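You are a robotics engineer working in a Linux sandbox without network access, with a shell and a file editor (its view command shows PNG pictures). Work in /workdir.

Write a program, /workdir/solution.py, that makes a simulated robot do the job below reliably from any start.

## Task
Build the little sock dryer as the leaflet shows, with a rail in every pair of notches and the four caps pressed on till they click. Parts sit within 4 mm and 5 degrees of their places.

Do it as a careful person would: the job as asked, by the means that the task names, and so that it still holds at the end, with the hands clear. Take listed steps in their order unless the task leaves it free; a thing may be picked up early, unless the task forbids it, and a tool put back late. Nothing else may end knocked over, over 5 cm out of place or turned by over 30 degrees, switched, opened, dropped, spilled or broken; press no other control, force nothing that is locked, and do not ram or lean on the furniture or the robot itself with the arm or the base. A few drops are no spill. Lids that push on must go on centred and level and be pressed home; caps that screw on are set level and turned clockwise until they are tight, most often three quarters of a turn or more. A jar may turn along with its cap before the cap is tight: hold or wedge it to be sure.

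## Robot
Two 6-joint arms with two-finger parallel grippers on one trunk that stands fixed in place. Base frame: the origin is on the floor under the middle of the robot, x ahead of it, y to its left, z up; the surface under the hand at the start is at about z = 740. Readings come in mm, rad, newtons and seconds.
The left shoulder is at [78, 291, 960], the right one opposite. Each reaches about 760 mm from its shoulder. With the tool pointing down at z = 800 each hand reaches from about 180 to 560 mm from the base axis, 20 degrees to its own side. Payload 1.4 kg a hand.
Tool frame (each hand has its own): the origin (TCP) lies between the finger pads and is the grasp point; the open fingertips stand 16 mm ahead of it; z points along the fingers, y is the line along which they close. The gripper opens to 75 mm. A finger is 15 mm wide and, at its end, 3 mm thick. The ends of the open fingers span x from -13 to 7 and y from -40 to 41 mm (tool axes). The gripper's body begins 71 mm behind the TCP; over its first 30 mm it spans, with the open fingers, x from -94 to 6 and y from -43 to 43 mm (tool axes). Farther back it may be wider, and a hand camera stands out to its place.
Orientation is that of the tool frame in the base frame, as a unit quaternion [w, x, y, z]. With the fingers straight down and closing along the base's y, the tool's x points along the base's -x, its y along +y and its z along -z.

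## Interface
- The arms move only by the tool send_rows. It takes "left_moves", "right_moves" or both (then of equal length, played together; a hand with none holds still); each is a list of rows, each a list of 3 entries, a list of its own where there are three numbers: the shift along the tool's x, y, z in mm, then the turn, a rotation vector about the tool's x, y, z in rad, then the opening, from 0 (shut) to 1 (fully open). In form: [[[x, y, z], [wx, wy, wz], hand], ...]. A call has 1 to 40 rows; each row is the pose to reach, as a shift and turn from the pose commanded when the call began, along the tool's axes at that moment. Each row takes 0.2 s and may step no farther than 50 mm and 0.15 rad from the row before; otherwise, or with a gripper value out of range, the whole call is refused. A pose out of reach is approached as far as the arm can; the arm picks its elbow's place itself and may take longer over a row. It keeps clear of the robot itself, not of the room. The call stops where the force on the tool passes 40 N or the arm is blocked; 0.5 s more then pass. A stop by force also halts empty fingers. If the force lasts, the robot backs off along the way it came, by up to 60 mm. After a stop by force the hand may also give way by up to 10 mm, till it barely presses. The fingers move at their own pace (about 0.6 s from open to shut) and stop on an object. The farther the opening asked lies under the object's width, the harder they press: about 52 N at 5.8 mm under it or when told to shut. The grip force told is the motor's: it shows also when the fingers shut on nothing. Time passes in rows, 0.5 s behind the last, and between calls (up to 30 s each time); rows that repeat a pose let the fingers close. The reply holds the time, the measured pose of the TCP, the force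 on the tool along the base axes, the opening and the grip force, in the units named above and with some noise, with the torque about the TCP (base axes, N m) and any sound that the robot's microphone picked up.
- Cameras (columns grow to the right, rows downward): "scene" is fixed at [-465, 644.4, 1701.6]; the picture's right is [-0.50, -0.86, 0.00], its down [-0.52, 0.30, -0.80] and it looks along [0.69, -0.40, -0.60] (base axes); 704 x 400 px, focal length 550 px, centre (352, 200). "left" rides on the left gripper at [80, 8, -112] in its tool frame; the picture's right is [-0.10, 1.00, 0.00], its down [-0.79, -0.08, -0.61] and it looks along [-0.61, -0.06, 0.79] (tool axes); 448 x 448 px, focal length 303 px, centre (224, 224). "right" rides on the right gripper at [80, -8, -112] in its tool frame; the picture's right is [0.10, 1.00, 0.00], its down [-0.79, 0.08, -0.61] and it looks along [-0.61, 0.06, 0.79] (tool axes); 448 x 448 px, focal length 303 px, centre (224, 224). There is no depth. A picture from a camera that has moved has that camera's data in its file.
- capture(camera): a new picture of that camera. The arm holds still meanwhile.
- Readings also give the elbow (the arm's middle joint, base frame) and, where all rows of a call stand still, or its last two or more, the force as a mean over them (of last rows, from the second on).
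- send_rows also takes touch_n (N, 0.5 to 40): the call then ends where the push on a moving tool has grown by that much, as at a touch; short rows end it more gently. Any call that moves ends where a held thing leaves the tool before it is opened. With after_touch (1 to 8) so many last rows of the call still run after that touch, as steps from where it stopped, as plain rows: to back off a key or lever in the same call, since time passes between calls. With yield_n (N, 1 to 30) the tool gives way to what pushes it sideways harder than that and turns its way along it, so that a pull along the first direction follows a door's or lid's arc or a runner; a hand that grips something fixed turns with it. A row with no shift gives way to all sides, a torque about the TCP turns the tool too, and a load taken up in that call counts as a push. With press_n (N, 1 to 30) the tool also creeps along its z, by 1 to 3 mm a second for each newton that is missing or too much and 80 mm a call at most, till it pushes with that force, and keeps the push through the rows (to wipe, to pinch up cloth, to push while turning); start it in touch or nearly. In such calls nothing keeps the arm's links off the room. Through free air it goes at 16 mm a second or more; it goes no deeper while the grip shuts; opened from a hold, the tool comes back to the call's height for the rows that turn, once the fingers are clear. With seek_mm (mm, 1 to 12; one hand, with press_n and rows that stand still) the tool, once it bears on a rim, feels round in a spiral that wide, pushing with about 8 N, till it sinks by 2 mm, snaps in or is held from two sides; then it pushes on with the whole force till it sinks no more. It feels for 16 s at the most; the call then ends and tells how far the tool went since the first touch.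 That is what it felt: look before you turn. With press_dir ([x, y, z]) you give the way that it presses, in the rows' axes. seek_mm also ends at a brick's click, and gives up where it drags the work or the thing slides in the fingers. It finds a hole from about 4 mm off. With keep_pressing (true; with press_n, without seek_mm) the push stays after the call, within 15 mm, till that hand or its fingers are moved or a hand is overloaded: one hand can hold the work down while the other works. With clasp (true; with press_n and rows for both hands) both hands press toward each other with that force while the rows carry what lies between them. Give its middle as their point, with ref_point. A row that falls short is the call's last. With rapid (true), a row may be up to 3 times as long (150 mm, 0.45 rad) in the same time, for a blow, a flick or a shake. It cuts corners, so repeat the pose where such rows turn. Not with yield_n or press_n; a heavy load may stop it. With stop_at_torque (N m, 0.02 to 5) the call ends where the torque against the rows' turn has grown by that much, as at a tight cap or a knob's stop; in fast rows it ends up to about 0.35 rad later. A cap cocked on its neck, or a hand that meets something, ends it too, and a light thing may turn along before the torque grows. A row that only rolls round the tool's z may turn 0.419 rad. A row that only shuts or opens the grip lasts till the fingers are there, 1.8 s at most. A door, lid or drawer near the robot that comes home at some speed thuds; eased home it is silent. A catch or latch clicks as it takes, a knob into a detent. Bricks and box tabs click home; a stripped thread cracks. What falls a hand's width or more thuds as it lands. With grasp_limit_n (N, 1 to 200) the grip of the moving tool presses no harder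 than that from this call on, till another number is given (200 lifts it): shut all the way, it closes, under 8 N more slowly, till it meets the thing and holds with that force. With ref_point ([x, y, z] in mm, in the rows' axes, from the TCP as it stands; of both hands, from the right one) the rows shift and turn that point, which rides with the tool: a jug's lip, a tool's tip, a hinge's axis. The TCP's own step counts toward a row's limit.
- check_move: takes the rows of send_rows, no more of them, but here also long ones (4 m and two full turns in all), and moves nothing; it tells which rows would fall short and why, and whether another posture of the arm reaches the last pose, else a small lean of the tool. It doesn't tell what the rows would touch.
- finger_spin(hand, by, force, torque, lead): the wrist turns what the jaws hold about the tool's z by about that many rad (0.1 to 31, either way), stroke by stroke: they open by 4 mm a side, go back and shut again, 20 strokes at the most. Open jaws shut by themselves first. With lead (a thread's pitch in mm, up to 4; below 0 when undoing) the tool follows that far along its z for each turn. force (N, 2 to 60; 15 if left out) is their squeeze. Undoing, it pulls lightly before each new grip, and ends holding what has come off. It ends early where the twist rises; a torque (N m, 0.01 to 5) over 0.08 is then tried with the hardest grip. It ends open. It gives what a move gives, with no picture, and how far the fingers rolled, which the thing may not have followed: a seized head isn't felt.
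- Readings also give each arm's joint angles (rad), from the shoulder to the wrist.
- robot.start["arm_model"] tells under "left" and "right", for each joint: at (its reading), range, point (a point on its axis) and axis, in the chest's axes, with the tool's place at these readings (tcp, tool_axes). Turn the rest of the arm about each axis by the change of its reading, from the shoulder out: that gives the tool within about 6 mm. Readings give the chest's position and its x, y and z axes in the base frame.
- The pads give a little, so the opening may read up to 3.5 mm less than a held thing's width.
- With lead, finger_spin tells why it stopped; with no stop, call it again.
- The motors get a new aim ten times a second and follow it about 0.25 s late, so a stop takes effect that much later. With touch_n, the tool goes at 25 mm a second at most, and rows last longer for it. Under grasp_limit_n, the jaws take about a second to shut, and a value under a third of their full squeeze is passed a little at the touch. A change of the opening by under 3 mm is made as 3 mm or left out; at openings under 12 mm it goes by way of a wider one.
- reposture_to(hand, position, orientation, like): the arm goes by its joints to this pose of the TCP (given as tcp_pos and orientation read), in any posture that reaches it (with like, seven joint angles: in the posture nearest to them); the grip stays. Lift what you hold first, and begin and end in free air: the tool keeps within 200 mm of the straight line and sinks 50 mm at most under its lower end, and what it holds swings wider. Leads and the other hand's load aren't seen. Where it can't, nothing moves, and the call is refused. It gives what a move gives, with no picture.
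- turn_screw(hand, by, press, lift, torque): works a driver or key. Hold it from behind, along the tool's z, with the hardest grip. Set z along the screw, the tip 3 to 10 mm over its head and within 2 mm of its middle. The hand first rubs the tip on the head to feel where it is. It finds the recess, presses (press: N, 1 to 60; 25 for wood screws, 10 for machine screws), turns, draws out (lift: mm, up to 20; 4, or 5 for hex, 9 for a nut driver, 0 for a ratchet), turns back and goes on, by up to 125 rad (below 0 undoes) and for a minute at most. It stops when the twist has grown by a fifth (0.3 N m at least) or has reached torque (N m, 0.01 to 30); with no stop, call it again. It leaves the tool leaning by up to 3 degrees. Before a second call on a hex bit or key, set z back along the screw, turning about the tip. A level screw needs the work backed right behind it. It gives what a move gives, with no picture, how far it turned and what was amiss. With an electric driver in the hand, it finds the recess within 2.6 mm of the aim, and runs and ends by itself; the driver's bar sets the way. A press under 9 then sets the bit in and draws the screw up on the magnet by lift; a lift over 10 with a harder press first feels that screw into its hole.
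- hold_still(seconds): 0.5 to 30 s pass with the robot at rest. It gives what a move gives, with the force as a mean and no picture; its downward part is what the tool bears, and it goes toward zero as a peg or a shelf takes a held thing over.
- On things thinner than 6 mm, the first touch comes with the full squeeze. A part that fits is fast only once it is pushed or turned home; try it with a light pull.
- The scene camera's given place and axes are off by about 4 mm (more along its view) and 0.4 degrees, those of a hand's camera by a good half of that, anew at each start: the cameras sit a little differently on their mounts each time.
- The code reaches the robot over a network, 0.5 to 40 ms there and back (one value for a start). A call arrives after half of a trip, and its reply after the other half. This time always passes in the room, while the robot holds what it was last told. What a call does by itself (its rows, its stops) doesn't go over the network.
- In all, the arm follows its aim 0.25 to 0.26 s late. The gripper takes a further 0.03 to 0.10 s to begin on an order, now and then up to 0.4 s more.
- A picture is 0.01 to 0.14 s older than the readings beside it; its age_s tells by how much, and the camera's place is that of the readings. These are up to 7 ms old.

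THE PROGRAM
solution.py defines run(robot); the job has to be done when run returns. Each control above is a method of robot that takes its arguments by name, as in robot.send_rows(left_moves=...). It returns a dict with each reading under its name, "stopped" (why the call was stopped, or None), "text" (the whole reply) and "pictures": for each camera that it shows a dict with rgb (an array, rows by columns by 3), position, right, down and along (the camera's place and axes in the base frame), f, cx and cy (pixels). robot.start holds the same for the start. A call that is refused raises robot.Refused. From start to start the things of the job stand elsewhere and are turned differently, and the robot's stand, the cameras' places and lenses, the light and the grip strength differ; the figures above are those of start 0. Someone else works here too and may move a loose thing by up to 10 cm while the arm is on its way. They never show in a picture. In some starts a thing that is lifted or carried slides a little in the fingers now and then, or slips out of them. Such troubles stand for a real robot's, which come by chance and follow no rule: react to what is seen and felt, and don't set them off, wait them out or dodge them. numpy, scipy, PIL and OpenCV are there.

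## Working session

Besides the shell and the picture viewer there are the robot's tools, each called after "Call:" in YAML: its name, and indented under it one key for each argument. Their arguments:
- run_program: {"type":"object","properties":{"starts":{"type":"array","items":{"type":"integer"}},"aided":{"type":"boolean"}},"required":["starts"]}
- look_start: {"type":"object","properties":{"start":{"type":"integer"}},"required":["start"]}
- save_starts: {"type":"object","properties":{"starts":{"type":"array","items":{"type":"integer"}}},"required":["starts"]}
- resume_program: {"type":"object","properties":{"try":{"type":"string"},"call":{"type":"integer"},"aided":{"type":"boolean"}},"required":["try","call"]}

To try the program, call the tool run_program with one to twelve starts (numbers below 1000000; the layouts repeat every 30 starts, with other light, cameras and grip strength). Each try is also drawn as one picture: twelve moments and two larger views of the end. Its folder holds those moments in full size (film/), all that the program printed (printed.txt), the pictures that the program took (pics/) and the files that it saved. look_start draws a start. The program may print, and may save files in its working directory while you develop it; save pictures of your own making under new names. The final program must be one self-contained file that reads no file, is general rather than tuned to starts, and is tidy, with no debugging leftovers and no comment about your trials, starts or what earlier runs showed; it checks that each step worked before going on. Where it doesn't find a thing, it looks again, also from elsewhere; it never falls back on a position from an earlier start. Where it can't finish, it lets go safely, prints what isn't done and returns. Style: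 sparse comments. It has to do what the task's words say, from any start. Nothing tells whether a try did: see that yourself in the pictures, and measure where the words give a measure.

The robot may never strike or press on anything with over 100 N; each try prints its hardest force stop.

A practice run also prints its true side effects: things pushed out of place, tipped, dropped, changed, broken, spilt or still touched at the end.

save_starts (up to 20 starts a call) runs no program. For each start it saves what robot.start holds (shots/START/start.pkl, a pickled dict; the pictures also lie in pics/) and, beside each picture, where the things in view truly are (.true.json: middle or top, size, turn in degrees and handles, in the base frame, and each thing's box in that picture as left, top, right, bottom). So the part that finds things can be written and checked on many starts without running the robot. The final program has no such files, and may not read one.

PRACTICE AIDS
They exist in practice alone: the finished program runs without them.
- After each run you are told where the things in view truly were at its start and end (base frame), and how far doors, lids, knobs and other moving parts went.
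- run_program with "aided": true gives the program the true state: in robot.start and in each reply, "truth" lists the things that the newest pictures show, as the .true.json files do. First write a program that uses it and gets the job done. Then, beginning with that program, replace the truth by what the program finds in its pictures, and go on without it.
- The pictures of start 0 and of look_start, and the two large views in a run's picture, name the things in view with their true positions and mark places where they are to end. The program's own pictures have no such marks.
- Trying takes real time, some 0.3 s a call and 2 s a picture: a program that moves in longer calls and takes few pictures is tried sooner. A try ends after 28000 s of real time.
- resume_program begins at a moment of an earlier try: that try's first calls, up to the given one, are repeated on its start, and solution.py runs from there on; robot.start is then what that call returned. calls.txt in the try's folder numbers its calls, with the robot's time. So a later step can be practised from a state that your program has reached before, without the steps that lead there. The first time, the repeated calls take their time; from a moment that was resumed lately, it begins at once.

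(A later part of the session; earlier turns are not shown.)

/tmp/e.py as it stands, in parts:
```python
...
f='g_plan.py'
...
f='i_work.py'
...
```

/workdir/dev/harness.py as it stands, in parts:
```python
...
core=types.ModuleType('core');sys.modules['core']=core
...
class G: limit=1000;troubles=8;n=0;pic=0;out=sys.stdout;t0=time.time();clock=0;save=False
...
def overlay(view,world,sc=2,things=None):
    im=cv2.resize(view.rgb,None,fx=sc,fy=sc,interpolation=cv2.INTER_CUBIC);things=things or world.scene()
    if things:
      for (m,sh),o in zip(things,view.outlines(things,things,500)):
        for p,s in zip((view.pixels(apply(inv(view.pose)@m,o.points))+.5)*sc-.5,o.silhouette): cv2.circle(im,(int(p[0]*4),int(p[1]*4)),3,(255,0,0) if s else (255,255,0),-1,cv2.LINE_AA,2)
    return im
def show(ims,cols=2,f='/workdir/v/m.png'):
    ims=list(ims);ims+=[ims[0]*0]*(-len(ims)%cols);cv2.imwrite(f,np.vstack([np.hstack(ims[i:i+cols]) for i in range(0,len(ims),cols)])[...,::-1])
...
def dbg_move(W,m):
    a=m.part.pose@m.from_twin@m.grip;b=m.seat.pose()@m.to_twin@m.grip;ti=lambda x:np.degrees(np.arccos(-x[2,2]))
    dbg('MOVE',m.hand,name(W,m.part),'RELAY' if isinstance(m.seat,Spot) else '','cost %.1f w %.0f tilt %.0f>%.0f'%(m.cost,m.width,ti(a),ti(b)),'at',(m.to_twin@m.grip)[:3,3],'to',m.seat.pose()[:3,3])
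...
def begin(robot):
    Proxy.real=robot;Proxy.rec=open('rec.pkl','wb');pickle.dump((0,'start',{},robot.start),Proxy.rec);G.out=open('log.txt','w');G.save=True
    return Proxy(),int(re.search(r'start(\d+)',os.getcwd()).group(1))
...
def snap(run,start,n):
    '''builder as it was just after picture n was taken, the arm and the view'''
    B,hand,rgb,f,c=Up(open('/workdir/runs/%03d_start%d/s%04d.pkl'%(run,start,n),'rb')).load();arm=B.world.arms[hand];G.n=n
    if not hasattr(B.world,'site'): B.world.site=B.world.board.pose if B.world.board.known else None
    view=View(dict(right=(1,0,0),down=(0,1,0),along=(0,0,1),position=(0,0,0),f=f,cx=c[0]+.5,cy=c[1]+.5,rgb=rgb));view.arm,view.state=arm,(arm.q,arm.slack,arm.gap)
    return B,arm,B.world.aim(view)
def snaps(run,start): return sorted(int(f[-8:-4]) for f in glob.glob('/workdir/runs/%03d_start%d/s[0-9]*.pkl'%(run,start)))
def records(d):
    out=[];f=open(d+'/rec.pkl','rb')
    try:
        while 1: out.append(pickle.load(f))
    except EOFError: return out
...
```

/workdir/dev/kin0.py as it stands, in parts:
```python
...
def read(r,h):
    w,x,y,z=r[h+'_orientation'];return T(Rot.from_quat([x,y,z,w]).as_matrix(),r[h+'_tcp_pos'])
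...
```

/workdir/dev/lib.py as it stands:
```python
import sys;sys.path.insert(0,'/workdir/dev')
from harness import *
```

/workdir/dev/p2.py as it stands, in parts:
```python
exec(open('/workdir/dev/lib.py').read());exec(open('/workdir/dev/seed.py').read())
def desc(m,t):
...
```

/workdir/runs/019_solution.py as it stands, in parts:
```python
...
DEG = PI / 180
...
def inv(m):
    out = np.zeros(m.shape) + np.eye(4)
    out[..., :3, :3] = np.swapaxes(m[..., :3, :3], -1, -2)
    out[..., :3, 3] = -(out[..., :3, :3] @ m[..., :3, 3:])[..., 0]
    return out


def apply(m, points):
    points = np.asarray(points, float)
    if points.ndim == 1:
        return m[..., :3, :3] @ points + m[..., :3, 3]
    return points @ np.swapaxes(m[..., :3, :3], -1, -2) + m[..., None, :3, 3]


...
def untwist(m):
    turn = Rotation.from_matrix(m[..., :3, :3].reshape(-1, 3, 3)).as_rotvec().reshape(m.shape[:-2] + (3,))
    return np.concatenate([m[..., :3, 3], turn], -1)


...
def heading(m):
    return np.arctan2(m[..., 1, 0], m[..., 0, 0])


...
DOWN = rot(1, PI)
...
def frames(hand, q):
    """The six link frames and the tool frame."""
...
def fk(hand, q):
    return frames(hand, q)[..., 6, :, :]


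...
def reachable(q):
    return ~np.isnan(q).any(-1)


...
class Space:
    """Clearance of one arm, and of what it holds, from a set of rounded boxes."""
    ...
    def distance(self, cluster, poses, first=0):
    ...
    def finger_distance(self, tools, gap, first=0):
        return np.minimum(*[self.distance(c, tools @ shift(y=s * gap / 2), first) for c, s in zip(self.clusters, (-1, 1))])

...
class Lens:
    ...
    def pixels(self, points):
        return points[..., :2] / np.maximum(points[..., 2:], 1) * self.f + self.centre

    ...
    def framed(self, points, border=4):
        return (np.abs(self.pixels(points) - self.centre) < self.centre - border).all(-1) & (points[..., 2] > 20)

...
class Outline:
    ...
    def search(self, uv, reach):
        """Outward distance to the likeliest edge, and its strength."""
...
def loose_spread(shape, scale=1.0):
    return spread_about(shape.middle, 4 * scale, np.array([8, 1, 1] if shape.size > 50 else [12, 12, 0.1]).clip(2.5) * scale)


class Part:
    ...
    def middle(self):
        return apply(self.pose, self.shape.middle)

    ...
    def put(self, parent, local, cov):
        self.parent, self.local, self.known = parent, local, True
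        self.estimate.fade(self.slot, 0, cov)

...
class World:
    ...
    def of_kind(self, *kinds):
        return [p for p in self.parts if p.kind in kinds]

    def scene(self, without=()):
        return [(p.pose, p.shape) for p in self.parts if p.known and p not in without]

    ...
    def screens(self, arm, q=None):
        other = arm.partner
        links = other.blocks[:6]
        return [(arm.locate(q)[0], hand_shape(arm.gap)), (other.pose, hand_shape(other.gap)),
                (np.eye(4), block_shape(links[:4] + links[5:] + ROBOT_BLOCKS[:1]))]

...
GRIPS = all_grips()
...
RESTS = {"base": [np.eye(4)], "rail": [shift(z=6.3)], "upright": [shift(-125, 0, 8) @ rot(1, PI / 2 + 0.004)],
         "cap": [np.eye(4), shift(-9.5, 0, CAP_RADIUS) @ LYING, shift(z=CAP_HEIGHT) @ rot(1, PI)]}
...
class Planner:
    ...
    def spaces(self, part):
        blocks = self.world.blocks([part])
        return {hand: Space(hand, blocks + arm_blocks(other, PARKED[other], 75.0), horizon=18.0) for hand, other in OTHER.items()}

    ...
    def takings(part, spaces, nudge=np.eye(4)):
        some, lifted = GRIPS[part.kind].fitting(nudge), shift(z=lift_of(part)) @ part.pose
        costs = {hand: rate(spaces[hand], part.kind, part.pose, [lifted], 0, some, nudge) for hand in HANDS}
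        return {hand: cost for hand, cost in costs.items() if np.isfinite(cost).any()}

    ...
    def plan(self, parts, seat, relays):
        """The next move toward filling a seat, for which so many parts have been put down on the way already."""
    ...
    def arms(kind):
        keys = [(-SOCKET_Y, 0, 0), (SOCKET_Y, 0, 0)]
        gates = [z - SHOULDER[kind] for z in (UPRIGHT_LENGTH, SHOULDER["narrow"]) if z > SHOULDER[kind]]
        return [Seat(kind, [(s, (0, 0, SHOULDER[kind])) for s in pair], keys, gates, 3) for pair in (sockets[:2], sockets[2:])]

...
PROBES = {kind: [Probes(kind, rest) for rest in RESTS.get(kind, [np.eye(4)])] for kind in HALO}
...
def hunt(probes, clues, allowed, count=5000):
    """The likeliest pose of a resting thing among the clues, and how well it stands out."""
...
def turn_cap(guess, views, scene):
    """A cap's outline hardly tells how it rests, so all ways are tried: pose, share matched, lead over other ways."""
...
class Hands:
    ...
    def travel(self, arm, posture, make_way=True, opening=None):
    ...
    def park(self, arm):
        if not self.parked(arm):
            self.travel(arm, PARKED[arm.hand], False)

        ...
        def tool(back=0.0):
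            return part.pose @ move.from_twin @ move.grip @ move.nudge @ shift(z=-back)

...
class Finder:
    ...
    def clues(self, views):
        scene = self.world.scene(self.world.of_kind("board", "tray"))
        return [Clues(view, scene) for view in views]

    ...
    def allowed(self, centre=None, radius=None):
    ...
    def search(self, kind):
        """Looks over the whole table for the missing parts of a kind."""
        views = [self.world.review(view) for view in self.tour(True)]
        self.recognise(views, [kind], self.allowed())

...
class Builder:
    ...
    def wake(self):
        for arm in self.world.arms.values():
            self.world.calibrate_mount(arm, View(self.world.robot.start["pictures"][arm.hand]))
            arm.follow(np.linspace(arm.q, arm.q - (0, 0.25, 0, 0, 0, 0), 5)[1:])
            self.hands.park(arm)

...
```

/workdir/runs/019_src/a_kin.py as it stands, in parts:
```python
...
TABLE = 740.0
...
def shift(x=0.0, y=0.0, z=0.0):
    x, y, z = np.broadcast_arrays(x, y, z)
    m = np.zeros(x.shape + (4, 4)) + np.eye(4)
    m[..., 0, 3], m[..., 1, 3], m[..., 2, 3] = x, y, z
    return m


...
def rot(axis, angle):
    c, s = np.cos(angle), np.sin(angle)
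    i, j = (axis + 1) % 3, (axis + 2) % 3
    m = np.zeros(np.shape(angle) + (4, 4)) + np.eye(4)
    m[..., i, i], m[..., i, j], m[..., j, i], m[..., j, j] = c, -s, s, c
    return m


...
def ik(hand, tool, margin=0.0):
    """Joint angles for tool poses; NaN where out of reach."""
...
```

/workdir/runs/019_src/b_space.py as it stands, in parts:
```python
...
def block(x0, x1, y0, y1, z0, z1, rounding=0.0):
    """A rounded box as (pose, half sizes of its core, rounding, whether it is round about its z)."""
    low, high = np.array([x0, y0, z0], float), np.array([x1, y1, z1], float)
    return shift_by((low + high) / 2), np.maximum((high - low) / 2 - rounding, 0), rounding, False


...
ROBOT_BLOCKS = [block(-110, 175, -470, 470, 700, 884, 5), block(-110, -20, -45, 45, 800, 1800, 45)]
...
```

```bash
cd /workdir && cat > /tmp/a.py <<'E'
exec(open('/workdir/dev/lib.py').read())
ns=[n for n in snaps(18,44) if 549<n<700];print(ns)
B,arm,view=snap(18,44,ns[-1]);W=B.world
print(W.front_edge,W.board.pose[:3,3],heading(W.board.pose)/DEG)
views=[]
for n in ns:
    b,a,v=snap(18,44,n)
    if a.hand=='right':
        v.screens=v.screens[:2];views.append(v)
cap=[c for c in W.of_kind('cap') if not c.known][0]
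pose,score=hunt(PROBES['cap'][1],B.finder.clues(views),B.finder.allowed(np.array([180,-148,750.]),60));print(pose[:3,3],score)
pose,share,lead=turn_cap(pose,views,W.scene());print(apply(pose,cap.shape.middle),pose[:3,2],share,lead)
cap.put(None,pose,loose_spread(cap.shape))
seat=[s for s in B.steps[4] if s.part is None][0]
t=time.time();m=B.planner.plan([cap],seat,0);print(time.time()-t)
if m: core.dbg_move(W,m)
ims=[]
for v in views:
    uv=v.pixels(apply(inv(v.pose),cap.middle))
    if v.framed(apply(inv(v.pose),cap.middle[None]),20)[0]:
        im=overlay(v,W,4,[(pose,cap.shape)]);u,w=(uv*4).astype(int);im=cv2.copyMakeBorder(im,150,150,150,150,0);ims.append(im[w:w+300,u:u+300]);print(v.pose[:3,3])
show(ims,4)
E
python3 /tmp/a.py
```

```text
[552, 554, 556, 558, 562, 564, 566, 568, 571, 573, 575, 577, 580, 582, 584, 586, 589, 591, 593, 595, 598, 600, 602, 604, 607, 609, 611, 613, 616, 618, 620, 622, 625, 627, 629, 631, 634, 636, 638, 640, 643, 645, 647, 649, 652, 654, 656, 658, 661, 663, 665, 667, 670, 672, 674, 676, 679, 681, 683, 685, 688, 690, 692, 694, 697, 699]
193.0 [ 383.5 -379.8  739.9] -0.7370147289920619
[ 178.1 -161.4  747.9] 12.494669
[699] cap ways [ 89.3 -39.9 132.6 132.5  45.5 119.  121.5 121.6  76.3  80.7 132.6  55.1  50.5]
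[ 173.8 -148.4  744.7] [ 1.  -0.2 -0. ] 0.8764154492265468 0.1104339708811819
18.72585678100586
[ 137.6 -269.7 1140.2]
[ 165.5 -273.4 1139.5]
[ 146.6 -323.4 1145.3]
[ 144.  -290.3 1144.4]
[ 117.8 -247.2 1143.3]
[ 138.2 -299.2 1141.5]
[ 149.  -370.8 1146.1]
[  97.3 -227.9 1144.2]
[ 110.6 -225.9 1142.9]
[ 144.2 -343.6 1146.5]
[ 130.2 -271.  1142.2]
```

View /workdir/v/m.png

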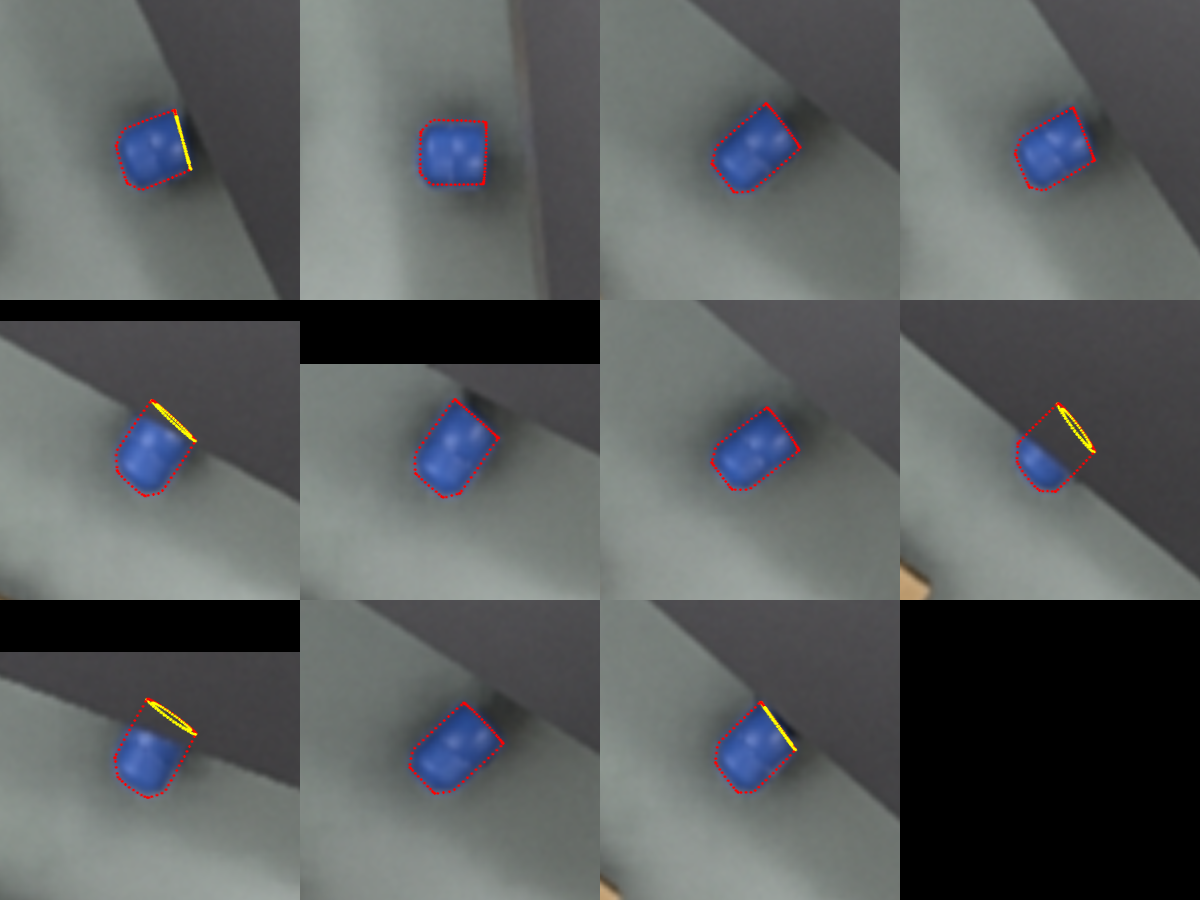

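```bash
cd /workdir && sed -n 95,135p src/b_space.py; grep -n -E "LOWEST|HIGHEST|PARKED|ROOT" src/a_kin.py src/b_space.py | head; cat > /tmp/a.py <<'E'
exec(open('/workdir/dev/lib.py').read())
B,arm,view=snap(18,44,699);W=B.world
cap=[c for c in W.of_kind('cap') if not c.known][0]
pose=shift(174,-148,TABLE)@rot(2,-0.2)@RESTS['cap'][1]
cap.put(None,pose,loose_spread(cap.shape));print(cap.middle,pose[:3,2])
pickle.dump(pose,open('/tmp/cap44.pkl','wb'))
seat=[s for s in B.steps[4] if s.part is None][0]
for x,z,z0 in((175,884,700),(175,884,790),(168,878,700),(160,872,700),(160,872,790),(155,868,790)):
    core.ROBOT_BLOCKS[0]=block(-110,x,-470,470,z0,z,5)
    tk=B.planner.takings(cap,B.planner.spaces(cap))
    print(x,z,z0,{h:(np.isfinite(c).sum(),c.min().round(1)) for h,c in tk.items()})
    for h,c in tk.items():
        t,g=np.unravel_index(c.argmin(),c.shape);tool=pose@GRIPS['cap'].twins[t]@GRIPS['cap'].tools[g];print('   ',h,tool[:3,2].round(2),tool[:3,1].round(2),ik(h,tool).round(2).tolist())
E
python3 /tmp/a.py
```

```text
        x, y, z = np.where(turned, np.hypot(x, y), x) - half[0], np.where(turned, 0, y) - half[1], z - half[2]
        d = np.sqrt(np.maximum(x, 0) ** 2 + np.maximum(y, 0) ** 2 + np.maximum(z, 0) ** 2)
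        d += np.minimum(np.maximum(np.maximum(x, y), z), 0) - cluster.balls[:, 3]
        np.minimum.at(out, n, d.min(1) - self.rounding[b])
        return out

    def finger_distance(self, tools, gap, first=0):
        return np.minimum(*[self.distance(c, tools @ shift(y=s * gap / 2), first) for c, s in zip(self.clusters, (-1, 1))])

    def clearances(self, q, gap=None):
        """Per configuration: the fingers', the rest of the arm's, and the load's clearance."""
        f = frames(self.hand, np.atleast_2d(q))
        fingers = self.finger_distance(f[:, 6], self.gap if gap is None else gap)
        rest = np.min([self.distance(c, f[:, c.frame], len(ROBOT_BLOCKS) * (c.frame < 3)) for c in self.clusters[2:]], 0)
        load = np.full(len(f), self.horizon)
        if self.load is not None:
            load = self.distance(self.load, f[:, 6])
            points = apply(f[:, 6], self.load.balls[::3, :3])
            for c in self.clusters[-3:]:
                apart = norm(points[:, :, None] - apply(f[:, c.frame], c.balls[:, :3])[:, None]) - c.balls[:, 3]
                load = np.minimum(load, apart.min((1, 2)) - 10)
        return np.stack([fingers, rest, load], -1)

    def clearance(self, q):
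        return self.clearances(q).min(-1)

    @staticmethod
    def stride(a, b):
        return np.abs(b - a) @ np.array([550, 550, 480, 330, 280, 170.0])

    def clear(self, line, need):
        """Which postures keep the clearance needed, which shrinks toward the two ends of the path."""
        ramps = [least + 0.12 * self.stride(end, line) for end, least in self.ends]
        return self.clearance(line) >= np.minimum(np.min(ramps, 0), need)

    def free(self, a, b, need):
        return self.clear(np.linspace(a, b, int(self.stride(a, b) / 22) + 2), need).all()

    def paced(self, path):
        """Rows along a path: short where it is narrow and at the end."""
        along = np.r_[0, np.cumsum([self.stride(a, b) + 1e-6 for a, b in zip(path, path[1:])])]
src/a_kin.py:94:ROOT = {hand: np.array([60.0, 300.0 * SIDE[hand], 960.0]) for hand in HANDS}
src/a_kin.py:99:LOWEST = np.array([-2.5, -1.536, -1.536, -3.107, -1.536, -2.059])
src/a_kin.py:100:HIGHEST = np.array([2.5, 2.059, 1.2, -0.035, 1.536, 2.059])
src/a_kin.py:101:PARKED = {hand: np.array([0.45 * SIDE[hand], -0.45, 0.1, -0.3, 0, 0]) for hand in HANDS}
src/a_kin.py:106:    frame, out = shift(*ROOT[hand]), []
src/a_kin.py:120:    w = wrist[..., :3, 3] - ROOT[hand]
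src/a_kin.py:133:    good = (np.abs(cos) < 1) & (bend > 4 * margin) & ((q > LOWEST + margin) & (q < HIGHEST - margin)).all(-1)
src/b_space.py:187:            aim = np.clip(centre + RNG.normal(size=6) * min(0.2 + turn / 150, 0.8), LOWEST + 0.08, HIGHEST - 0.08)
[ 174.  -148.   748.4] [ 1.  -0.2  0. ]
175 884 700 {}
175 884 790 {}
168 878 700 {}
160 872 700 {'left': (np.int64(2), np.float64(4.6)), 'right': (np.int64(17), np.float64(1.0))}
    left [-0.5 -0.1 -0.8] [ 0.2  0.9 -0.3] [-1.06, 1.31, -0.77, -0.36, -0.55, 0.74]
    right [-0.5  0.1 -0.9] [ 0.2  1.  -0. ] [0.48, 0.65, 0.65, -0.88, 0.32, -0.61]
160 872 790 {'left': (np.int64(3), np.float64(4.4)), 'right': (np.int64(26), np.float64(1.0))}
    left [-0.5 -0.1 -0.8] [ 0.2  0.9 -0.3] [-1.07, 1.29, -0.71, -0.4, -0.56, 0.75]
    right [-0.5  0.1 -0.9] [ 0.2  1.  -0. ] [0.48, 0.65, 0.65, -0.88, 0.32, -0.61]
155 868 790 {'left': (np.int64(6), np.float64(3.2)), 'right': (np.int64(29), np.float64(0.2))}
    left [-0.5 -0.1 -0.8] [ 0.2  0.9 -0.3] [-1.07, 1.29, -0.71, -0.4, -0.56, 0.75]
    right [-0.5  0.1 -0.9] [ 0.2  1.  -0. ] [0.51, 0.63, 0.69, -0.91, 0.33, -0.64]
```

```bash
cd /workdir && grep -l check_move runs/*/calls.txt | head; grep -h -i "out of reach" runs/01[4-8]*/log.txt | cut -c1-260 | sort | uniq -c | sort -rn | head -5; sed -n 1,20p dev/lib.py; sed -n 90,146p src/a_kin.py
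```

```text
runs/005_start0/calls.txt
      1 [92] REPLY left hand out of reach, approached as far as the arm can row 5 (row 5: the arm would meet the robot's body; short by 7.0 mm and 0.017 rad)
      1 [651] REPLY right hand out of reach, approached as far as the arm can row 7 (row 7: the arm would meet the robot's body; short by 4.0 mm and 0.017 rad)
      1 [643] TROUBLE the left arm was stopped (out of reach)
      1 [643] REPLY left hand out of reach, approached as far as the arm can row 2 (row 2: the arm would meet the robot's body; short by 5.0 mm and 0.017 rad)
      1 [589] REPLY right hand out of reach, approached as far as the arm can row 4 (row 4: the arm would meet the other arm; short by 19.0 mm and 0.07 rad)
import sys;sys.path.insert(0,'/workdir/dev')
from harness import *

HANDS = ("left", "right")
OTHER = {"left": "right", "right": "left"}
SIDE = {"left": 1, "right": -1}
ROOT = {hand: np.array([60.0, 300.0 * SIDE[hand], 960.0]) for hand in HANDS}
LINKS = [shift(), shift(20), shift(z=264), shift(245, 0, 60), shift(z=-74), shift()]
AXES = [2, 1, 1, 1, 0, 2]
DOWN = rot(1, PI)
FLANGE = DOWN @ shift(44, 0, 166.3)
LOWEST = np.array([-2.5, -1.536, -1.536, -3.107, -1.536, -2.059])
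HIGHEST = np.array([2.5, 2.059, 1.2, -0.035, 1.536, 2.059])
PARKED = {hand: np.array([0.45 * SIDE[hand], -0.45, 0.1, -0.3, 0, 0]) for hand in HANDS}


def frames(hand, q):
    """The six link frames and the tool frame."""
    frame, out = shift(*ROOT[hand]), []
    for j in range(6):
        frame = frame @ LINKS[j] @ rot(AXES[j], q[..., j])
        out.append(frame)
    return np.stack(out + [frame @ FLANGE], -3)


def fk(hand, q):
    return frames(hand, q)[..., 6, :, :]


def ik(hand, tool, margin=0.0):
    """Joint angles for tool poses; NaN where out of reach."""
    wrist = tool @ inv(FLANGE)
    w = wrist[..., :3, 3] - ROOT[hand]
    yaw = np.arctan2(w[..., 1], w[..., 0])
    r = rot(2, -yaw) @ wrist
    pitch = wrap(np.arctan2(r[..., 0, 2], r[..., 2, 2]) + PI / 4) - PI / 4
    x = np.hypot(w[..., 0], w[..., 1]) - 20 + 74 * np.sin(pitch)
    z = w[..., 2] + 74 * np.cos(pitch)
    upper, fore = 264, np.hypot(245, 60)
    cos = (x * x + z * z - upper ** 2 - fore ** 2) / (2 * upper * fore)
    bend = np.arccos(np.clip(cos, -1, 1))
    shoulder = np.arctan2(x, z) - np.arctan2(fore * np.sin(bend), upper + fore * np.cos(bend))
    elbow = bend - np.arctan2(245, 60)
    q = np.stack([yaw, shoulder, elbow, pitch - shoulder - elbow,
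                  np.arcsin(np.clip(-r[..., 1, 2], -1, 1)), np.arctan2(r[..., 1, 0], r[..., 1, 1])], -1)
    good = (np.abs(cos) < 1) & (bend > 4 * margin) & ((q > LOWEST + margin) & (q < HIGHEST - margin)).all(-1)
    return np.where(good[..., None], q, np.nan)


def jacobian(hand, q, point=None):
    f = frames(hand, q)
    axes = np.stack([f[..., j, :3, AXES[j]] for j in range(6)], -2)
    point = f[..., 6, :3, 3] if point is None else point
    lever = np.asarray(point)[..., None, :] - f[..., :6, :3, 3]
    return np.swapaxes(np.concatenate([np.cross(axes, lever), axes], -1), -1, -2)


def reachable(q):
    return ~np.isnan(q).any(-1)
```

```bash
cd /workdir && grep check_move runs/005_start0/calls.txt | head -2 | cut -c1-300; grep -n -B3 -A8 check_move runs/005_start0/solution.py | head -50; grep -i -m5 "short" runs/005_start0/printed.txt | cut -c1-400; grep -l "robot's body" runs/01[4-8]*/log.txt
```

```text
3 1.0 s check_move
13-    r=call('send_rows',left_moves=[[[0,0,0],[0,0,0],1]]*2)
14-    print(r['text']);print(r.keys())
15-    r=call('capture',camera='left');print(r['text']);print(r.keys())
16:    r=call('check_move',left_moves=[[[-500,0,0],[0,0,0],1]]);print(r)
17-    r=call('hold_still',seconds=0.5);print(r['text'])
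18-    def go(h,M):
19-        a=ik(h,M);print('ik',a,M[:3,3])
20-        if a is None: return
21-        r=call('reposture_to',hand=h,position=[float(v) for v in M[:3,3]],orientation=quat(M[:3,:3]))
22-        if r is None: return
23-        N=read(r,h);print('  err',N[:3,3]-M[:3,3],np.degrees(Rot.from_matrix(N[:3,:3]@M[:3,:3].T).as_rotvec()),ang(h,r[h+'_joint angles'])-a,r[h+'_contact_force'])
24-        call('capture',camera=h)
{'stopped': None, 'text': 'left hand would fall short: row 1 (row 1: joint 4 at its end (1 is at the shoulder); short by 380.0 mm and 0.0 rad; no clear posture reaches the last pose from here)', 'left hand would fall short': 'row 1 (row 1: joint 4 at its end (1 is at the shoulder); short by 380.0 mm and 0.0 rad; no clear posture reaches the last pose from here)', 'truth': [{'name': 'dryer base', '
runs/015_start4/log.txt
runs/015_start9/log.txt
runs/017_start17/log.txt
```

```bash
cd /workdir && cat > solution.py <<'E'
exec(open('/workdir/dev/lib.py').read())
def run(robot):
    robot,n=begin(robot);G.limit=400
    B=Builder(robot);B.wake();out=[]
    for hand,y in(('right',-148),('left',200)):
        arm=B.world.arms[hand]
        B.hands.travel(arm,ik(hand,shift(260,y,960)@DOWN),opening=33.0)
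        for z in(750,):
          for tilt in(0,15,30,42):
            for roll in(-110,-90,-60,-30,0,30,60,90,110):
                R=rot(1,tilt*DEG)@DOWN@rot(2,roll*DEG)
                xs=np.arange(280,140,-4.0);tools=shift(xs,y,z)@R;q=ik(hand,tools);ok=reachable(q)
                if ok.sum()<10: continue
                tools,xs,q=tools[ok],xs[ok],q[ok]
                rows=np.concatenate([[shift(z=150)@tools[0]],tools])
                moves=[[m[:3].tolist(),m[3:].tolist(),33/75] for m in untwist(inv(fk(hand,arm.command))@rows)]
                try: t=robot.check_move(**{hand+'_moves':moves})['text']
                except Exception as e: t='EXC '+str(e)
                out.append((hand,y,z,tilt,roll,xs,q,t))
        B.hands.park(arm)
    pickle.dump(out,open('probe.pkl','wb'));print(len(out))
E
echo ok
```

```text
ok
```

Call:
run_program:
  starts: [44]

```text
start 44: the program ran to its end; ended at 38 s after 75 calls; force stops 0; side effects: none; picture: runs/020_start44/film.png
truly, at the start (base frame, mm): dryer base middle [452.0, 43.0, 760.0], turned -69.0 degrees; drying rail middle [442.0, 475.0, 771.0], turned -1.0 degrees; drying rail middle [442.0, 445.0, 771.0], turned -1.0 degrees; drying rail middle [441.0, 415.0, 771.0], turned -1.0 degrees; drying rail middle [440.0, 385.0, 771.0], turned -1.0 degrees; drying rail middle [440.0, 355.0, 771.0], turned -1.0 degrees; drying rail middle [439.0, 325.0, 771.0], turned -1.0 degrees; drying rail middle [438.0, 295.0, 771.0], turned -1.0 degrees; drying rail middle [438.0, 265.0, 771.0], turned -1.0 degrees; dryer upright middle [290.0, -370.0, 876.0], turned -90.0 degrees; dryer upright middle [360.0, -370.0, 876.0], turned -90.0 degrees; dryer upright middle [430.0, -370.0, 876.0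], turned -90.0 degrees; dryer upright middle [500.0, -370.0, 876.0], turned -90.0 degrees; wide dryer arm middle [395.0, -175.0, 764.0], turned 0.0 degrees; wide dryer arm middle [395.0, -218.0, 764.0], turned 0.0 degrees; narrow dryer arm middle [395.0, -261.0, 764.0], turned 0.0 degrees
truly, at the end (base frame, mm): dryer base middle [452.0, 43.0, 760.0], turned -69.0 degrees; drying rail middle [442.0, 475.0, 771.0], turned -1.0 degrees; drying rail middle [442.0, 445.0, 771.0], turned -1.0 degrees; drying rail middle [441.0, 415.0, 771.0], turned -1.0 degrees; drying rail middle [440.0, 385.0, 771.0], turned -1.0 degrees; drying rail middle [440.0, 355.0, 771.0], turned -1.0 degrees; drying rail middle [439.0, 325.0, 771.0], turned -1.0 degrees; drying rail middle [438.0, 295.0, 771.0], turned -1.0 degrees; drying rail middle [438.0, 265.0, 771.0], turned -1.0 degrees; dryer upright middle [290.0, -370.0, 876.0], turned -90.0 degrees; dryer upright middle [360.0, -370.0, 876.0], turned -90.0 degrees; dryer upright middle [430.0, -370.0, 876.0], turned -90.0 degrees; dryer upright middle [500.0, -370.0, 876.0], turned -90.0 degrees; wide dryer arm middle [395.0, -175.0, 764.0], turned 0.0 degrees; wide dryer arm middle [395.0, -218.0, 764.0], turned 0.0 degrees; narrow dryer arm middle [395.0, -261.0, 764.0], turned 0.0 degrees
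63
```

```bash
cd /workdir && cp runs/019_solution.py solution.py; cat > /tmp/a.py <<'E'
exec(open('/workdir/dev/lib.py').read())
P=pickle.load(open('/workdir/runs/020_start44/probe.pkl','rb'))
print(P[3][-1][:420])
core.ROBOT_BLOCKS[:]=[block(-110,153,-470,470,820,868,0)]
for hand,y,z,tilt,roll,xs,q,t in P:
    m=re.search(r"row (\d+): ([^;]*); short by ([\d.]+) mm",t)
    if not m: print(hand,tilt,roll,'none',xs[-1],t[:60]);continue
    k=int(m.group(1))-2
    if k<0: print(hand,tilt,roll,'first',m.group(2));continue
    x=xs[k]+float(m.group(3));qq=ik(hand,shift(x-xs[k])@fk(hand,q[k]));S=Space(hand,[],33.0,horizon=60);f=frames(hand,qq[None])
    print(hand[0],tilt,roll,'x %.0f'%x,m.group(2)[-12:],'fing %.0f'%S.finger_distance(f[:,6],33.0)[0],[int(S.distance(c,f[:,c.frame])[0]) for c in S.clusters[2:6]])
E
python3 /tmp/a.py
```

```text
right hand would fall short: row 13, 14, 15, 16, 17, 18, 19, 20, 21, 22, 23, 24, 25, 26, 27, 28, 29, 30, 31, 32, 33, 34, 35, 36 (row 13: the arm would meet the robot's body; short by 6.0 mm and 0.0 rad; no clear posture reaches the last pose from here)
r 0 -110 x 234 robot's body fing 20 [7, 60, 34, 60]
r 0 -90 x 207 robot's body fing 15 [5, 42, 22, 60]
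r 0 -60 x 210 robot's body fing 24 [16, 2, 48, 60]
r 0 -30 x 242 robot's body fing 60 [60, 1, 60, 60]
r 0 0 x 255 robot's body fing 60 [60, -1, 60, 60]
r 0 30 x 248 robot's body fing 60 [60, 0, 60, 60]
r 0 60 x 224 robot's body fing 37 [30, 3, 60, 60]
r 15 -110 x 217 robot's body fing 19 [13, 60, 48, 60]
r 15 -90 x 190 robot's body fing 13 [11, 56, 35, 60]
r 15 -60 x 187 robot's body fing 16 [16, 11, 54, 60]
r 15 -30 x 176 robot's body fing 17 [18, -6, 58, 60]
r 15 0 x 159 robot's body fing 16 [16, -2, 47, 60]
r 15 30 x 176 robot's body fing 17 [18, -4, 58, 60]
r 15 60 x 187 robot's body fing 16 [16, 0, 54, 60]
right 15 90 none 216.0 every row is in reach
r 30 -110 x 198 robot's body fing 19 [20, 60, 58, 60]
r 30 -90 x 176 robot's body fing 16 [20, 60, 49, 60]
r 30 -60 x 175 robot's body fing 20 [26, 31, 60, 60]
r 30 -30 x 164 robot's body fing 21 [27, 1, 60, 60]
right 30 0 none 144.0 every row is in reach
r 30 30 x 164 robot's body fing 21 [27, 2, 60, 60]
r 30 60 x 175 robot's body fing 20 [26, 19, 60, 60]
r 30 90 x 176 robot's body fing 16 [20, 55, 49, 60]
right 42 -110 first joint 4 at its end (1 is at the shoulder)
right 42 -90 first joint 4 at its end (1 is at the shoulder)
right 42 -60 first joint 4 at its end (1 is at the shoulder)
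right 42 -30 first joint 4 at its end (1 is at the shoulder)
right 42 0 first joint 4 at its end (1 is at the shoulder)
right 42 30 first joint 4 at its end (1 is at the shoulder)
right 42 60 first joint 4 at its end (1 is at the shoulder)
right 42 90 first joint 4 at its end (1 is at the shoulder)
left 0 -90 none 224.0 every row is in reach
l 0 -60 x 224 robot's body fing 37 [30, 3, 60, 60]
l 0 -30 x 248 robot's body fing 60 [60, 0, 60, 60]
l 0 0 x 255 robot's body fing 60 [60, -1, 60, 60]
l 0 30 x 242 robot's body fing 60 [60, 1, 60, 60]
l 0 60 x 210 robot's body fing 24 [16, 2, 47, 60]
l 0 90 x 207 robot's body fing 15 [5, 42, 22, 60]
l 0 110 x 235 robot's body fing 21 [8, 60, 35, 60]
l 15 -90 x 190 robot's body fing 13 [11, 40, 35, 60]
l 15 -60 x 187 robot's body fing 16 [16, 0, 54, 60]
l 15 -30 x 176 robot's body fing 17 [18, -4, 58, 60]
l 15 0 x 159 robot's body fing 16 [16, -2, 47, 60]
l 15 30 x 176 robot's body fing 17 [18, -6, 58, 60]
l 15 60 x 188 robot's body fing 17 [17, 12, 55, 60]
l 15 90 x 191 robot's body fing 14 [12, 57, 36, 60]
l 15 110 x 218 robot's body fing 20 [14, 60, 49, 60]
l 30 -90 x 176 robot's body fing 16 [20, 55, 49, 60]
l 30 -60 x 175 robot's body fing 20 [26, 19, 60, 60]
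l 30 -30 x 165 robot's body fing 22 [28, 3, 60, 60]
left 30 0 none 144.0 every row is in reach
l 30 30 x 165 robot's body fing 22 [28, 1, 60, 60]
l 30 60 x 175 robot's body fing 20 [26, 31, 60, 60]
l 30 90 x 176 robot's body fing 16 [20, 60, 49, 60]
l 30 110 x 198 robot's body fing 19 [20, 60, 58, 60]
left 42 -90 first joint 4 at its end (1 is at the shoulder)
left 42 -60 first joint 4 at its end (1 is at the shoulder)
left 42 -30 first joint 4 at its end (1 is at the shoulder)
left 42 0 first joint 4 at its end (1 is at the shoulder)
left 42 30 first joint 4 at its end (1 is at the shoulder)
left 42 60 first joint 4 at its end (1 is at the shoulder)
left 42 90 first joint 4 at its end (1 is at the shoulder)
left 42 110 first joint 4 at its end (1 is at the shoulder)
```

```bash
cd /workdir && for s in 46 48; do echo == $s; awk '/MOVE/{p=($4 ~ /^ra/); if(p){printf "\n%s %s %s",$1,$3,$4}} p&&/doubt/{d=$0} p&&/settle/{sub(/.*doubt/,"",d);split(d,a,/[][]/);split(a[2],b," ");split($0,c,/[][]/);split(c[4],e," ");printf " doubt%s x=%s settle=%s",substr(d,1,5),b[1],e[1]} p&&/push/{split($0,c,/[][]/);split(c[4],e," ");printf " p=%s",e[1]} p&&/examine/{split($0,c,/[][]/);split(c[4],e," ");printf " EX=%s",e[1]} /CHECKPOINT/{p=0}' runs/018_start$s/log.txt; echo; done; sed -n 1,200p src/c_shapes.py | grep -n -i -A7 "def rail\|\"rail\"" | head -40
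```

```text
== 46

[221] left ra6 doubt 0.70 x=-0.7 settle=0.3 p=1.1 p=-0.6 EX=0.5 EX=0.4
[246] left ra5 doubt 0.64 x=1.2 settle=-0.5 p=1.3 p=1. EX=2.2 EX=2.1
[271] left ra0 doubt 0.81 x=4.2 settle=0.4 p=-0.6 p=-0.6 EX=-0.5 EX=-4.3 EX=-3.8
[304] left ra2 doubt 0.64 x=1. settle=0.2 p=1. p=0.5 EX=0. EX=0. EX=0.9
[326] left ra4 doubt 0.70 x=1.3 settle=-0.4 p=0.1 p=1.3 EX=2. EX=2.
[566] left ra3 doubt 0.59 x=0.1 settle=0.1 p=-0.7 p=-0.2 EX=0.1 EX=0.
[591] left ra1 doubt 0.60 x=0.4 settle=-0.3 p=1.3 p=0.1 EX=-1.8 EX=-1.7
[609] left ra7 doubt 0.57 x=-1.1 settle=0.2 p=0. p=-0.5 EX=-0.1 EX=-0.2
== 48

[257] left ra7 doubt 0.80 x=0.9 settle=0.3 p=-0.3 p=0.3 EX=0.5 EX=0.5
[281] left ra6 doubt 0.68 x=0.5 settle=-0.2 p=0.5 p=1.2 EX=1.9 EX=1.9
[302] left ra5 doubt 1.07 x=0.6 settle=-0.5 p=0.3 p=-0.8 p=0.3 EX=-0.1 EX=-0.2 EX=-0.2 EX=-0.1
[333] left ra4 doubt 0.59 x=-1.3 settle=-0.2 p=0.8 p=0.9 EX=2.5 EX=2.6
[354] left ra3 doubt 0.64 x=0.1 settle=0.4 p=-0.5 p=-0.5 EX=-0.2 EX=-0.2
[578] left ra2 doubt 0.64 x=0.3 settle=-0.4 p=-0.4 p=0.3 EX=1.1 EX=1.3
[601] left ra0 doubt 0.56 x=2. settle=-0.3 p=-0.2 p=-0.3 p=-1.2 p=-0.5 p=-0.3 EX=-0.1 EX=-0.1
[622] left ra1 doubt 0.52 x=-0.5 settle=0.9 p=-1.2 p=-1.6 p=-1.2 p=-0.9 EX=-0.2 EX=-0.2
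135:def rail_shape():
136-    solids = [lathe([(3.95, -145), (3.95, 145)], WHITE, axes=ALONG_X)]
137-    solids += [lathe([(4.1, s * 138.6), (6.3, s * 141), (6.3, s * 148.8), (4.1, s * 150.8)], BLUE, axes=ALONG_X) for s in (-1, 1)]
138-    blocks = [block(-145, 145, -4, 4, -4, 4, 4), block(138, 151, -6.5, 6.5, -6.5, 6.5, 5), block(-151, -138, -6.5, 6.5, -6.5, 6.5, 5)]
139-    return Shape(solids, (), blocks, np.vstack([beads((-135, 0, 0), (135, 0, 0), 4, 34), beads((-145, 0, 0), (145, 0, 0), 6.5, 2)]), 4.0)
140-
141-
142-def cap_shape():
--
196:          "rail": rail_shape(), "cap": cap_shape(), "board": board_shape(), "tray": tray_shape(),
197-          "fingertips": fingertips_shape()}
```

```bash
cd /workdir && X='travel' W=170 dev/lg 018 46 283 303 | cut -c1-170; cat > /tmp/a.py <<'E'
exec(open('/workdir/dev/lib.py').read())
for st,rs in((46,((262,270),(288,298),(342,350))),(48,((346,354),))):
  R=records('/workdir/runs/018_start%d'%st)
  for a,b in rs:
    B,_,_=snap(18,st,[n for n in snaps(18,st) if n<a][-1]);ax=B.world.base.pose[:3,:3];p0=None
    for n,k,args,r in R[a:b]:
        if 'left_tcp_pos' in r and k!='capture':
            p=np.array(r['left_tcp_pos']);p0=p if p0 is None else p0
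            print(st,n,k,(p-p0)@ax,r['left_finger_gap'],np.array(r['left_contact_force'])@ax,len(args.get('left_moves',[])))
    print()
E
python3 /tmp/a.py
```

```text
[283] see r ba0:0.93/947 bo0:1.00/110 tr0:0.76/101 up0:0.81/78 up1:0.87/97 up2:0.92/104 up3:0.94/184 wi0:0.97/427 wi1:0.87/277 ra0:0.80/118 ra1:0.67/114 ra2:0.67/209 ra3:
[283] doubt 0.91 misfit [ 3.6 -0.9 26.4 0.3 -0.4 0. ]
[284] watch expects 0.88 of 16
[285] see r ba0:0.90/684 tr0:0.61/117 up0:0.51/53 up1:0.73/90 up2:0.96/185 up3:0.90/233 wi0:0.94/478 wi1:0.87/261 ra0:0.78/110 ra1:0.97/101 ra2:0.73/105 ra3:0.81/108 ra4:
[285] doubt 0.81 misfit [ 4.2 -1.1 26. 0.4 -0.5 0. ]
[287] settle 0.65 [ 0.4 0.2 16.7 -0. 0.4 0. ]
[288] push to 4.7 F 0 [-0.6 -0.3 4.7 -0. 0.2 0. ] f [ 0.6 0.3 -0.1]
[289] push to -1.5 F 0 [-0.6 -0.2 -0.4 -0. -0.1 0. ] f [0.7 0.2 2. ]
[293] see r ba0:0.93/716 tr0:0.60/115 up0:0.57/50 up1:0.85/92 up2:0.98/188 up3:0.91/231 wi0:0.92/467 wi1:0.87/253 ra0:0.59/103 ra1:0.95/102 ra2:0.75/107 ra3:0.79/109 ra4:
[293] examine 3.41 [-0.5 -0.6 3.2 0.4 1.9 0. ] [ 7.5 -1. ]
[294] see l ba0:0.96/762 bo0:0.81/80 up2:0.87/73 wi0:0.87/149 ra0:0.79/407 ra5:0.54/306 ra6:0.70/389
[294] examine 1.14 [-4.3 1.2 3.5 -0.9 2.1 -0. ] [ 8.2 -1.2]
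[295] watch expects 0.87 of 16
[296] see r ba0:0.87/751 bo0:0.98/86 tr0:0.56/148 up0:0.87/84 up1:0.94/130 up2:0.86/76 up3:0.89/103 wi0:0.90/248 wi1:0.95/238 ra0:0.64/330 ra1:0.68/68 ra2:0.67/65 ra3:0.6
[296] examine 0.85 [-3.8 1.5 4. -0.7 1.5 -0. ] [7.5 0.5]
[299] see l ba0:0.93/705 bo0:0.79/340 tr0:1.00/41 up0:0.93/177 up1:0.96/260 up2:0.78/197 up3:0.84/198 wi0:0.87/278 wi1:0.92/143 na1:0.94/146 ra5:0.77/450 ra6:0.76/427 ca2
[301] see l ba0:0.88/933 bo0:0.81/446 tr0:1.00/86 up0:0.96/183 up1:0.91/122 up2:0.92/158 up3:0.86/102 wi0:0.89/362 wi1:0.67/362 na0:0.95/171 na1:0.96/129 ra5:0.84/540 ra6
46 262 send_rows [0. 0. 0.] 6.8 [-2.  -2.1  0.2] 2
46 263 send_rows [0.2 0.1 0. ] 6.8 [-1.3 -1.9 -0. ] 2
46 264 send_rows [ 0.3  0.2 -0.1] 6.8 [-1.5 -1.5  0.5] 2
46 265 send_rows [  1.4   2.2 -13.7] 6.8 [-1.5 -2.9 -0. ] 6
46 266 send_rows [  1.2   1.4 -19. ] 6.8 [1.7 0.6 2.4] 4
46 267 send_rows [  1.2   1.4 -18.6] 6.8 [-0.7  0.   1. ] 3
46 268 send_rows [  1.2   1.4 -18.6] 23.6 [-1.4 -1.6 -0. ] 2
46 269 send_rows [10.5  1.9 19.3] 23.6 [ 0.3  1.  -2.2] 8

46 288 send_rows [0. 0. 0.] 6.8 [ 0.2 -0.6 -0.1] 6
46 289 send_rows [ 0. -0. -5.] 6.8 [ 0.1 -0.7  2. ] 4
46 290 send_rows [-0.  -0.2 -4.7] 6.8 [ 1.5  0.2 -1.2] 3
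46 291 send_rows [-0.  -0.3 -4.6] 23.6 [ 1.2  0.3 -0.5] 2
46 292 send_rows [-0.4 18.8 31.6] 23.6 [ 1.3 -0.4 -2.4] 8
46 295 send_rows [-1.4 18.9 33.2] 23.6 [-0.1 -0.4 -2.3] 0
46 297 send_rows [-0.7 19.4 33.8] 74.7 [ 1.6  0.5 -2. ] 2

46 342 send_rows [0. 0. 0.] 6.8 [-0.6 -0.6  2.1] 4
46 343 send_rows [ 0.3 -0.1  0.4] 6.8 [-0.1 -0.6  0.5] 3
46 344 send_rows [ 0.4 -0.3  0.4] 23.6 [-0.8 -0.7 -0.2] 2
46 345 send_rows [ 1.7 -1.6 41.3] 23.6 [ 1.   0.6 -1.6] 8
46 348 send_rows [ 1.8 -1.7 42.3] 74.7 [-0.3 -0.1 -1.7] 2
46 349 send_rows [ 1.2 -1.8 43.2] 74.7 [-0.9 -0.3 -1.6] 0

48 347 send_rows [0. 0. 0.] 6.7 [-2.4  0.6  1. ] 4
48 348 send_rows [  1.1  -0.1 -12.9] 6.7 [0.1 0.3 1.1] 5
48 349 send_rows [  0.9   1.1 -18.9] 6.7 [ 0.7 -0.6  3.9] 4
48 350 send_rows [  0.7   1.  -18.1] 6.7 [-0.3  0.5  1.2] 3
48 351 send_rows [  0.7   1.1 -18.1] 23.7 [-0.6  0.5 -0.5] 2
48 352 send_rows [ 9.9 10.  19.9] 23.7 [ 0.8 -0.1 -2.5] 8
```

```bash
cd /workdir && for f in runs/018_start*/log.txt; do echo -n "$(basename $(dirname $f)): "; awk '/MOVE/{m=$3" "$4" "$(NF>0?0:0); w="";for(i=1;i<NF;i++){if($i=="w")w=$(i+1); if($i=="tilt")t=$(i+1)}; if($4~/^wi/&&$5!="RELAY") printf " | %s w%s %s",$1,w,t} /STUCK/{printf " %s(%s)",$2,$3} /thud/{printf " THUD"}' $f; echo; done; X='travel|see' W=150 dev/lg 018 41 222 243; X='travel|see' W=150 dev/lg 018 43 262 281
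```

```text
018_start41:  | [168] w12 42>42 STUCK(100.0) | [205] w12 42>42 STUCK(100.0) THUD
018_start43:  | [147] w12 42>42 | [213] w10 46>46 | [235] w26 20>90 STUCK(100.0) THUD
018_start44:  | [142] w10 45>46 STUCK(100.0) | [181] w10 20>20
018_start46:  | [148] w26 40>90 | [181] w12 24>24
018_start48:  | [173] w12 42>42 | [220] w12 42>42
018_start49:  | [187] w12 49>54 | [224] w12 48>48
018_start50:  | [161] w12 42>42 | [198] w12 42>42
018_start51:  | [189] w12 48>48 | [225] w12 48>48
018_start53:  | [182] w12 36>36 | [346] w26 40>90
018_start54:  | [178] w12 42>42 STUCK(136.0) | [244] w12 42>42
[226] settle 0.60 [ 0.3 -0.5 140.9 -0.2 -0.1 0.5]
[227] push to 128.9 F 0 [ 0.7 -2.2 128.5 0.2 -0. -0.2] f [0.9 5. 1.2]
[229] doubt 0.55 misfit [ 0.3 0.1 107.4 -0.1 -0.1 -0. ]
[229] watch expects 0.40 of 5
[230] doubt 0.39 misfit [ 0.1 0.4 107.8 -0.3 0.1 0. ]
[231] settle 0.73 [ -0.3 0.5 103.6 -0.2 -0.2 0.1]
[232] push to 91.6 F 0 [-4.3 -0.8 98.7 0.1 1.2 -0.2] f [1.9 4.4 1.4]
[233] push to 91.5 F 0 [-4.7 -0.8 97.2 0. 1.3 -0.2] f [0.5 1.4 4. ]
[234] push to 91.5 F 0 [-4.9 -0.8 97.3 0.1 1.3 -0.2] f [0.6 1.2 2.1]
[235] push to 92.3 F 2 [-4.8 -0.6 96.8 -0.1 1.2 -0.3] f [-0.9 -3.4 0.6]
[236] push to 91.8 F 3 [-4.4 -0.4 96.8 -0.1 1.5 -0.4] f [2. 3.5 5.6]
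[236] STUCK 100.0
[239] REPLY heard thud
[241] examine 1.16 [-0.1 2. -1.2 -0.5 -0.2 1.5] [-1.3 -1.1]
[242] examine 0.47 [-0.2 0.9 -1. -0.3 -0.3 1.6] [-1.1 -0.8]
[242] CHECKPOINT rail clock 541 real 805 cpu 107
[242] MOVE left ra7 cost 1.3 w 8 tilt 12>12 at [ 3.7 -0. 5.3] to [463.4 215. 879.6]
[262] push to 127.5 F 0 [ 0.6 -1. 130.7 0.3 0.2 0.1] f [0.5 0.6 0.8]
[263] push to 127.5 F 0 [ -0. 1. 130. 0.1 0.3 0.1] f [-2.4 -1.5 0.9]
[264] push to 127.5 F 2 [ -0.7 1.4 123.8 -0.2 -0.5 0. ] f [ 0.3 -0.5 1.5]
[265] doubt 1.08 misfit [ -1. 1.7 123.1 -0.3 -0.4 0.2]
[265] watch expects 0.48 of 17
[266] doubt 0.39 misfit [ -1. 2.1 123.5 -0.2 -0.4 0.6]
[270] settle 0.99 [ -0. 0.7 107.1 -0. 0.2 0.4]
[271] push to 95.1 F 0 [-0.7 0.8 99.6 -0.1 0. -0.4] f [-1.9 -2. 2.7]
[272] push to 91.5 F 0 [-1.2 0.7 99. -0.1 0.4 -0.1] f [-0.1 -0.1 6.2]
[273] push to 94.0 F 2 [-1. 0.6 98.7 -0.1 0.3 -0.1] f [0.6 0. 7.1]
[274] push to 93.7 F 3 [-1. 0.9 98.4 -0.1 0.3 -0.1] f [1.1 0.7 7.9]
[274] STUCK 100.0
[278] REPLY heard thud
[279] examine 0.96 [-0. 0. -0.3 0. -0.1 1.2] [-0.3 -0.2]
[280] examine 0.57 [-0. -0.2 -0.1 0.3 0.1 0.5] [-0.1 -0.2]
[280] CHECKPOINT rail clock 639 real 970 cpu 129
[280] MOVE left ra7 cost 1.3 w 8 tilt 19>12 at [ 3.7 -0. 5.3] to [473.9 207.5 880. ]
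```

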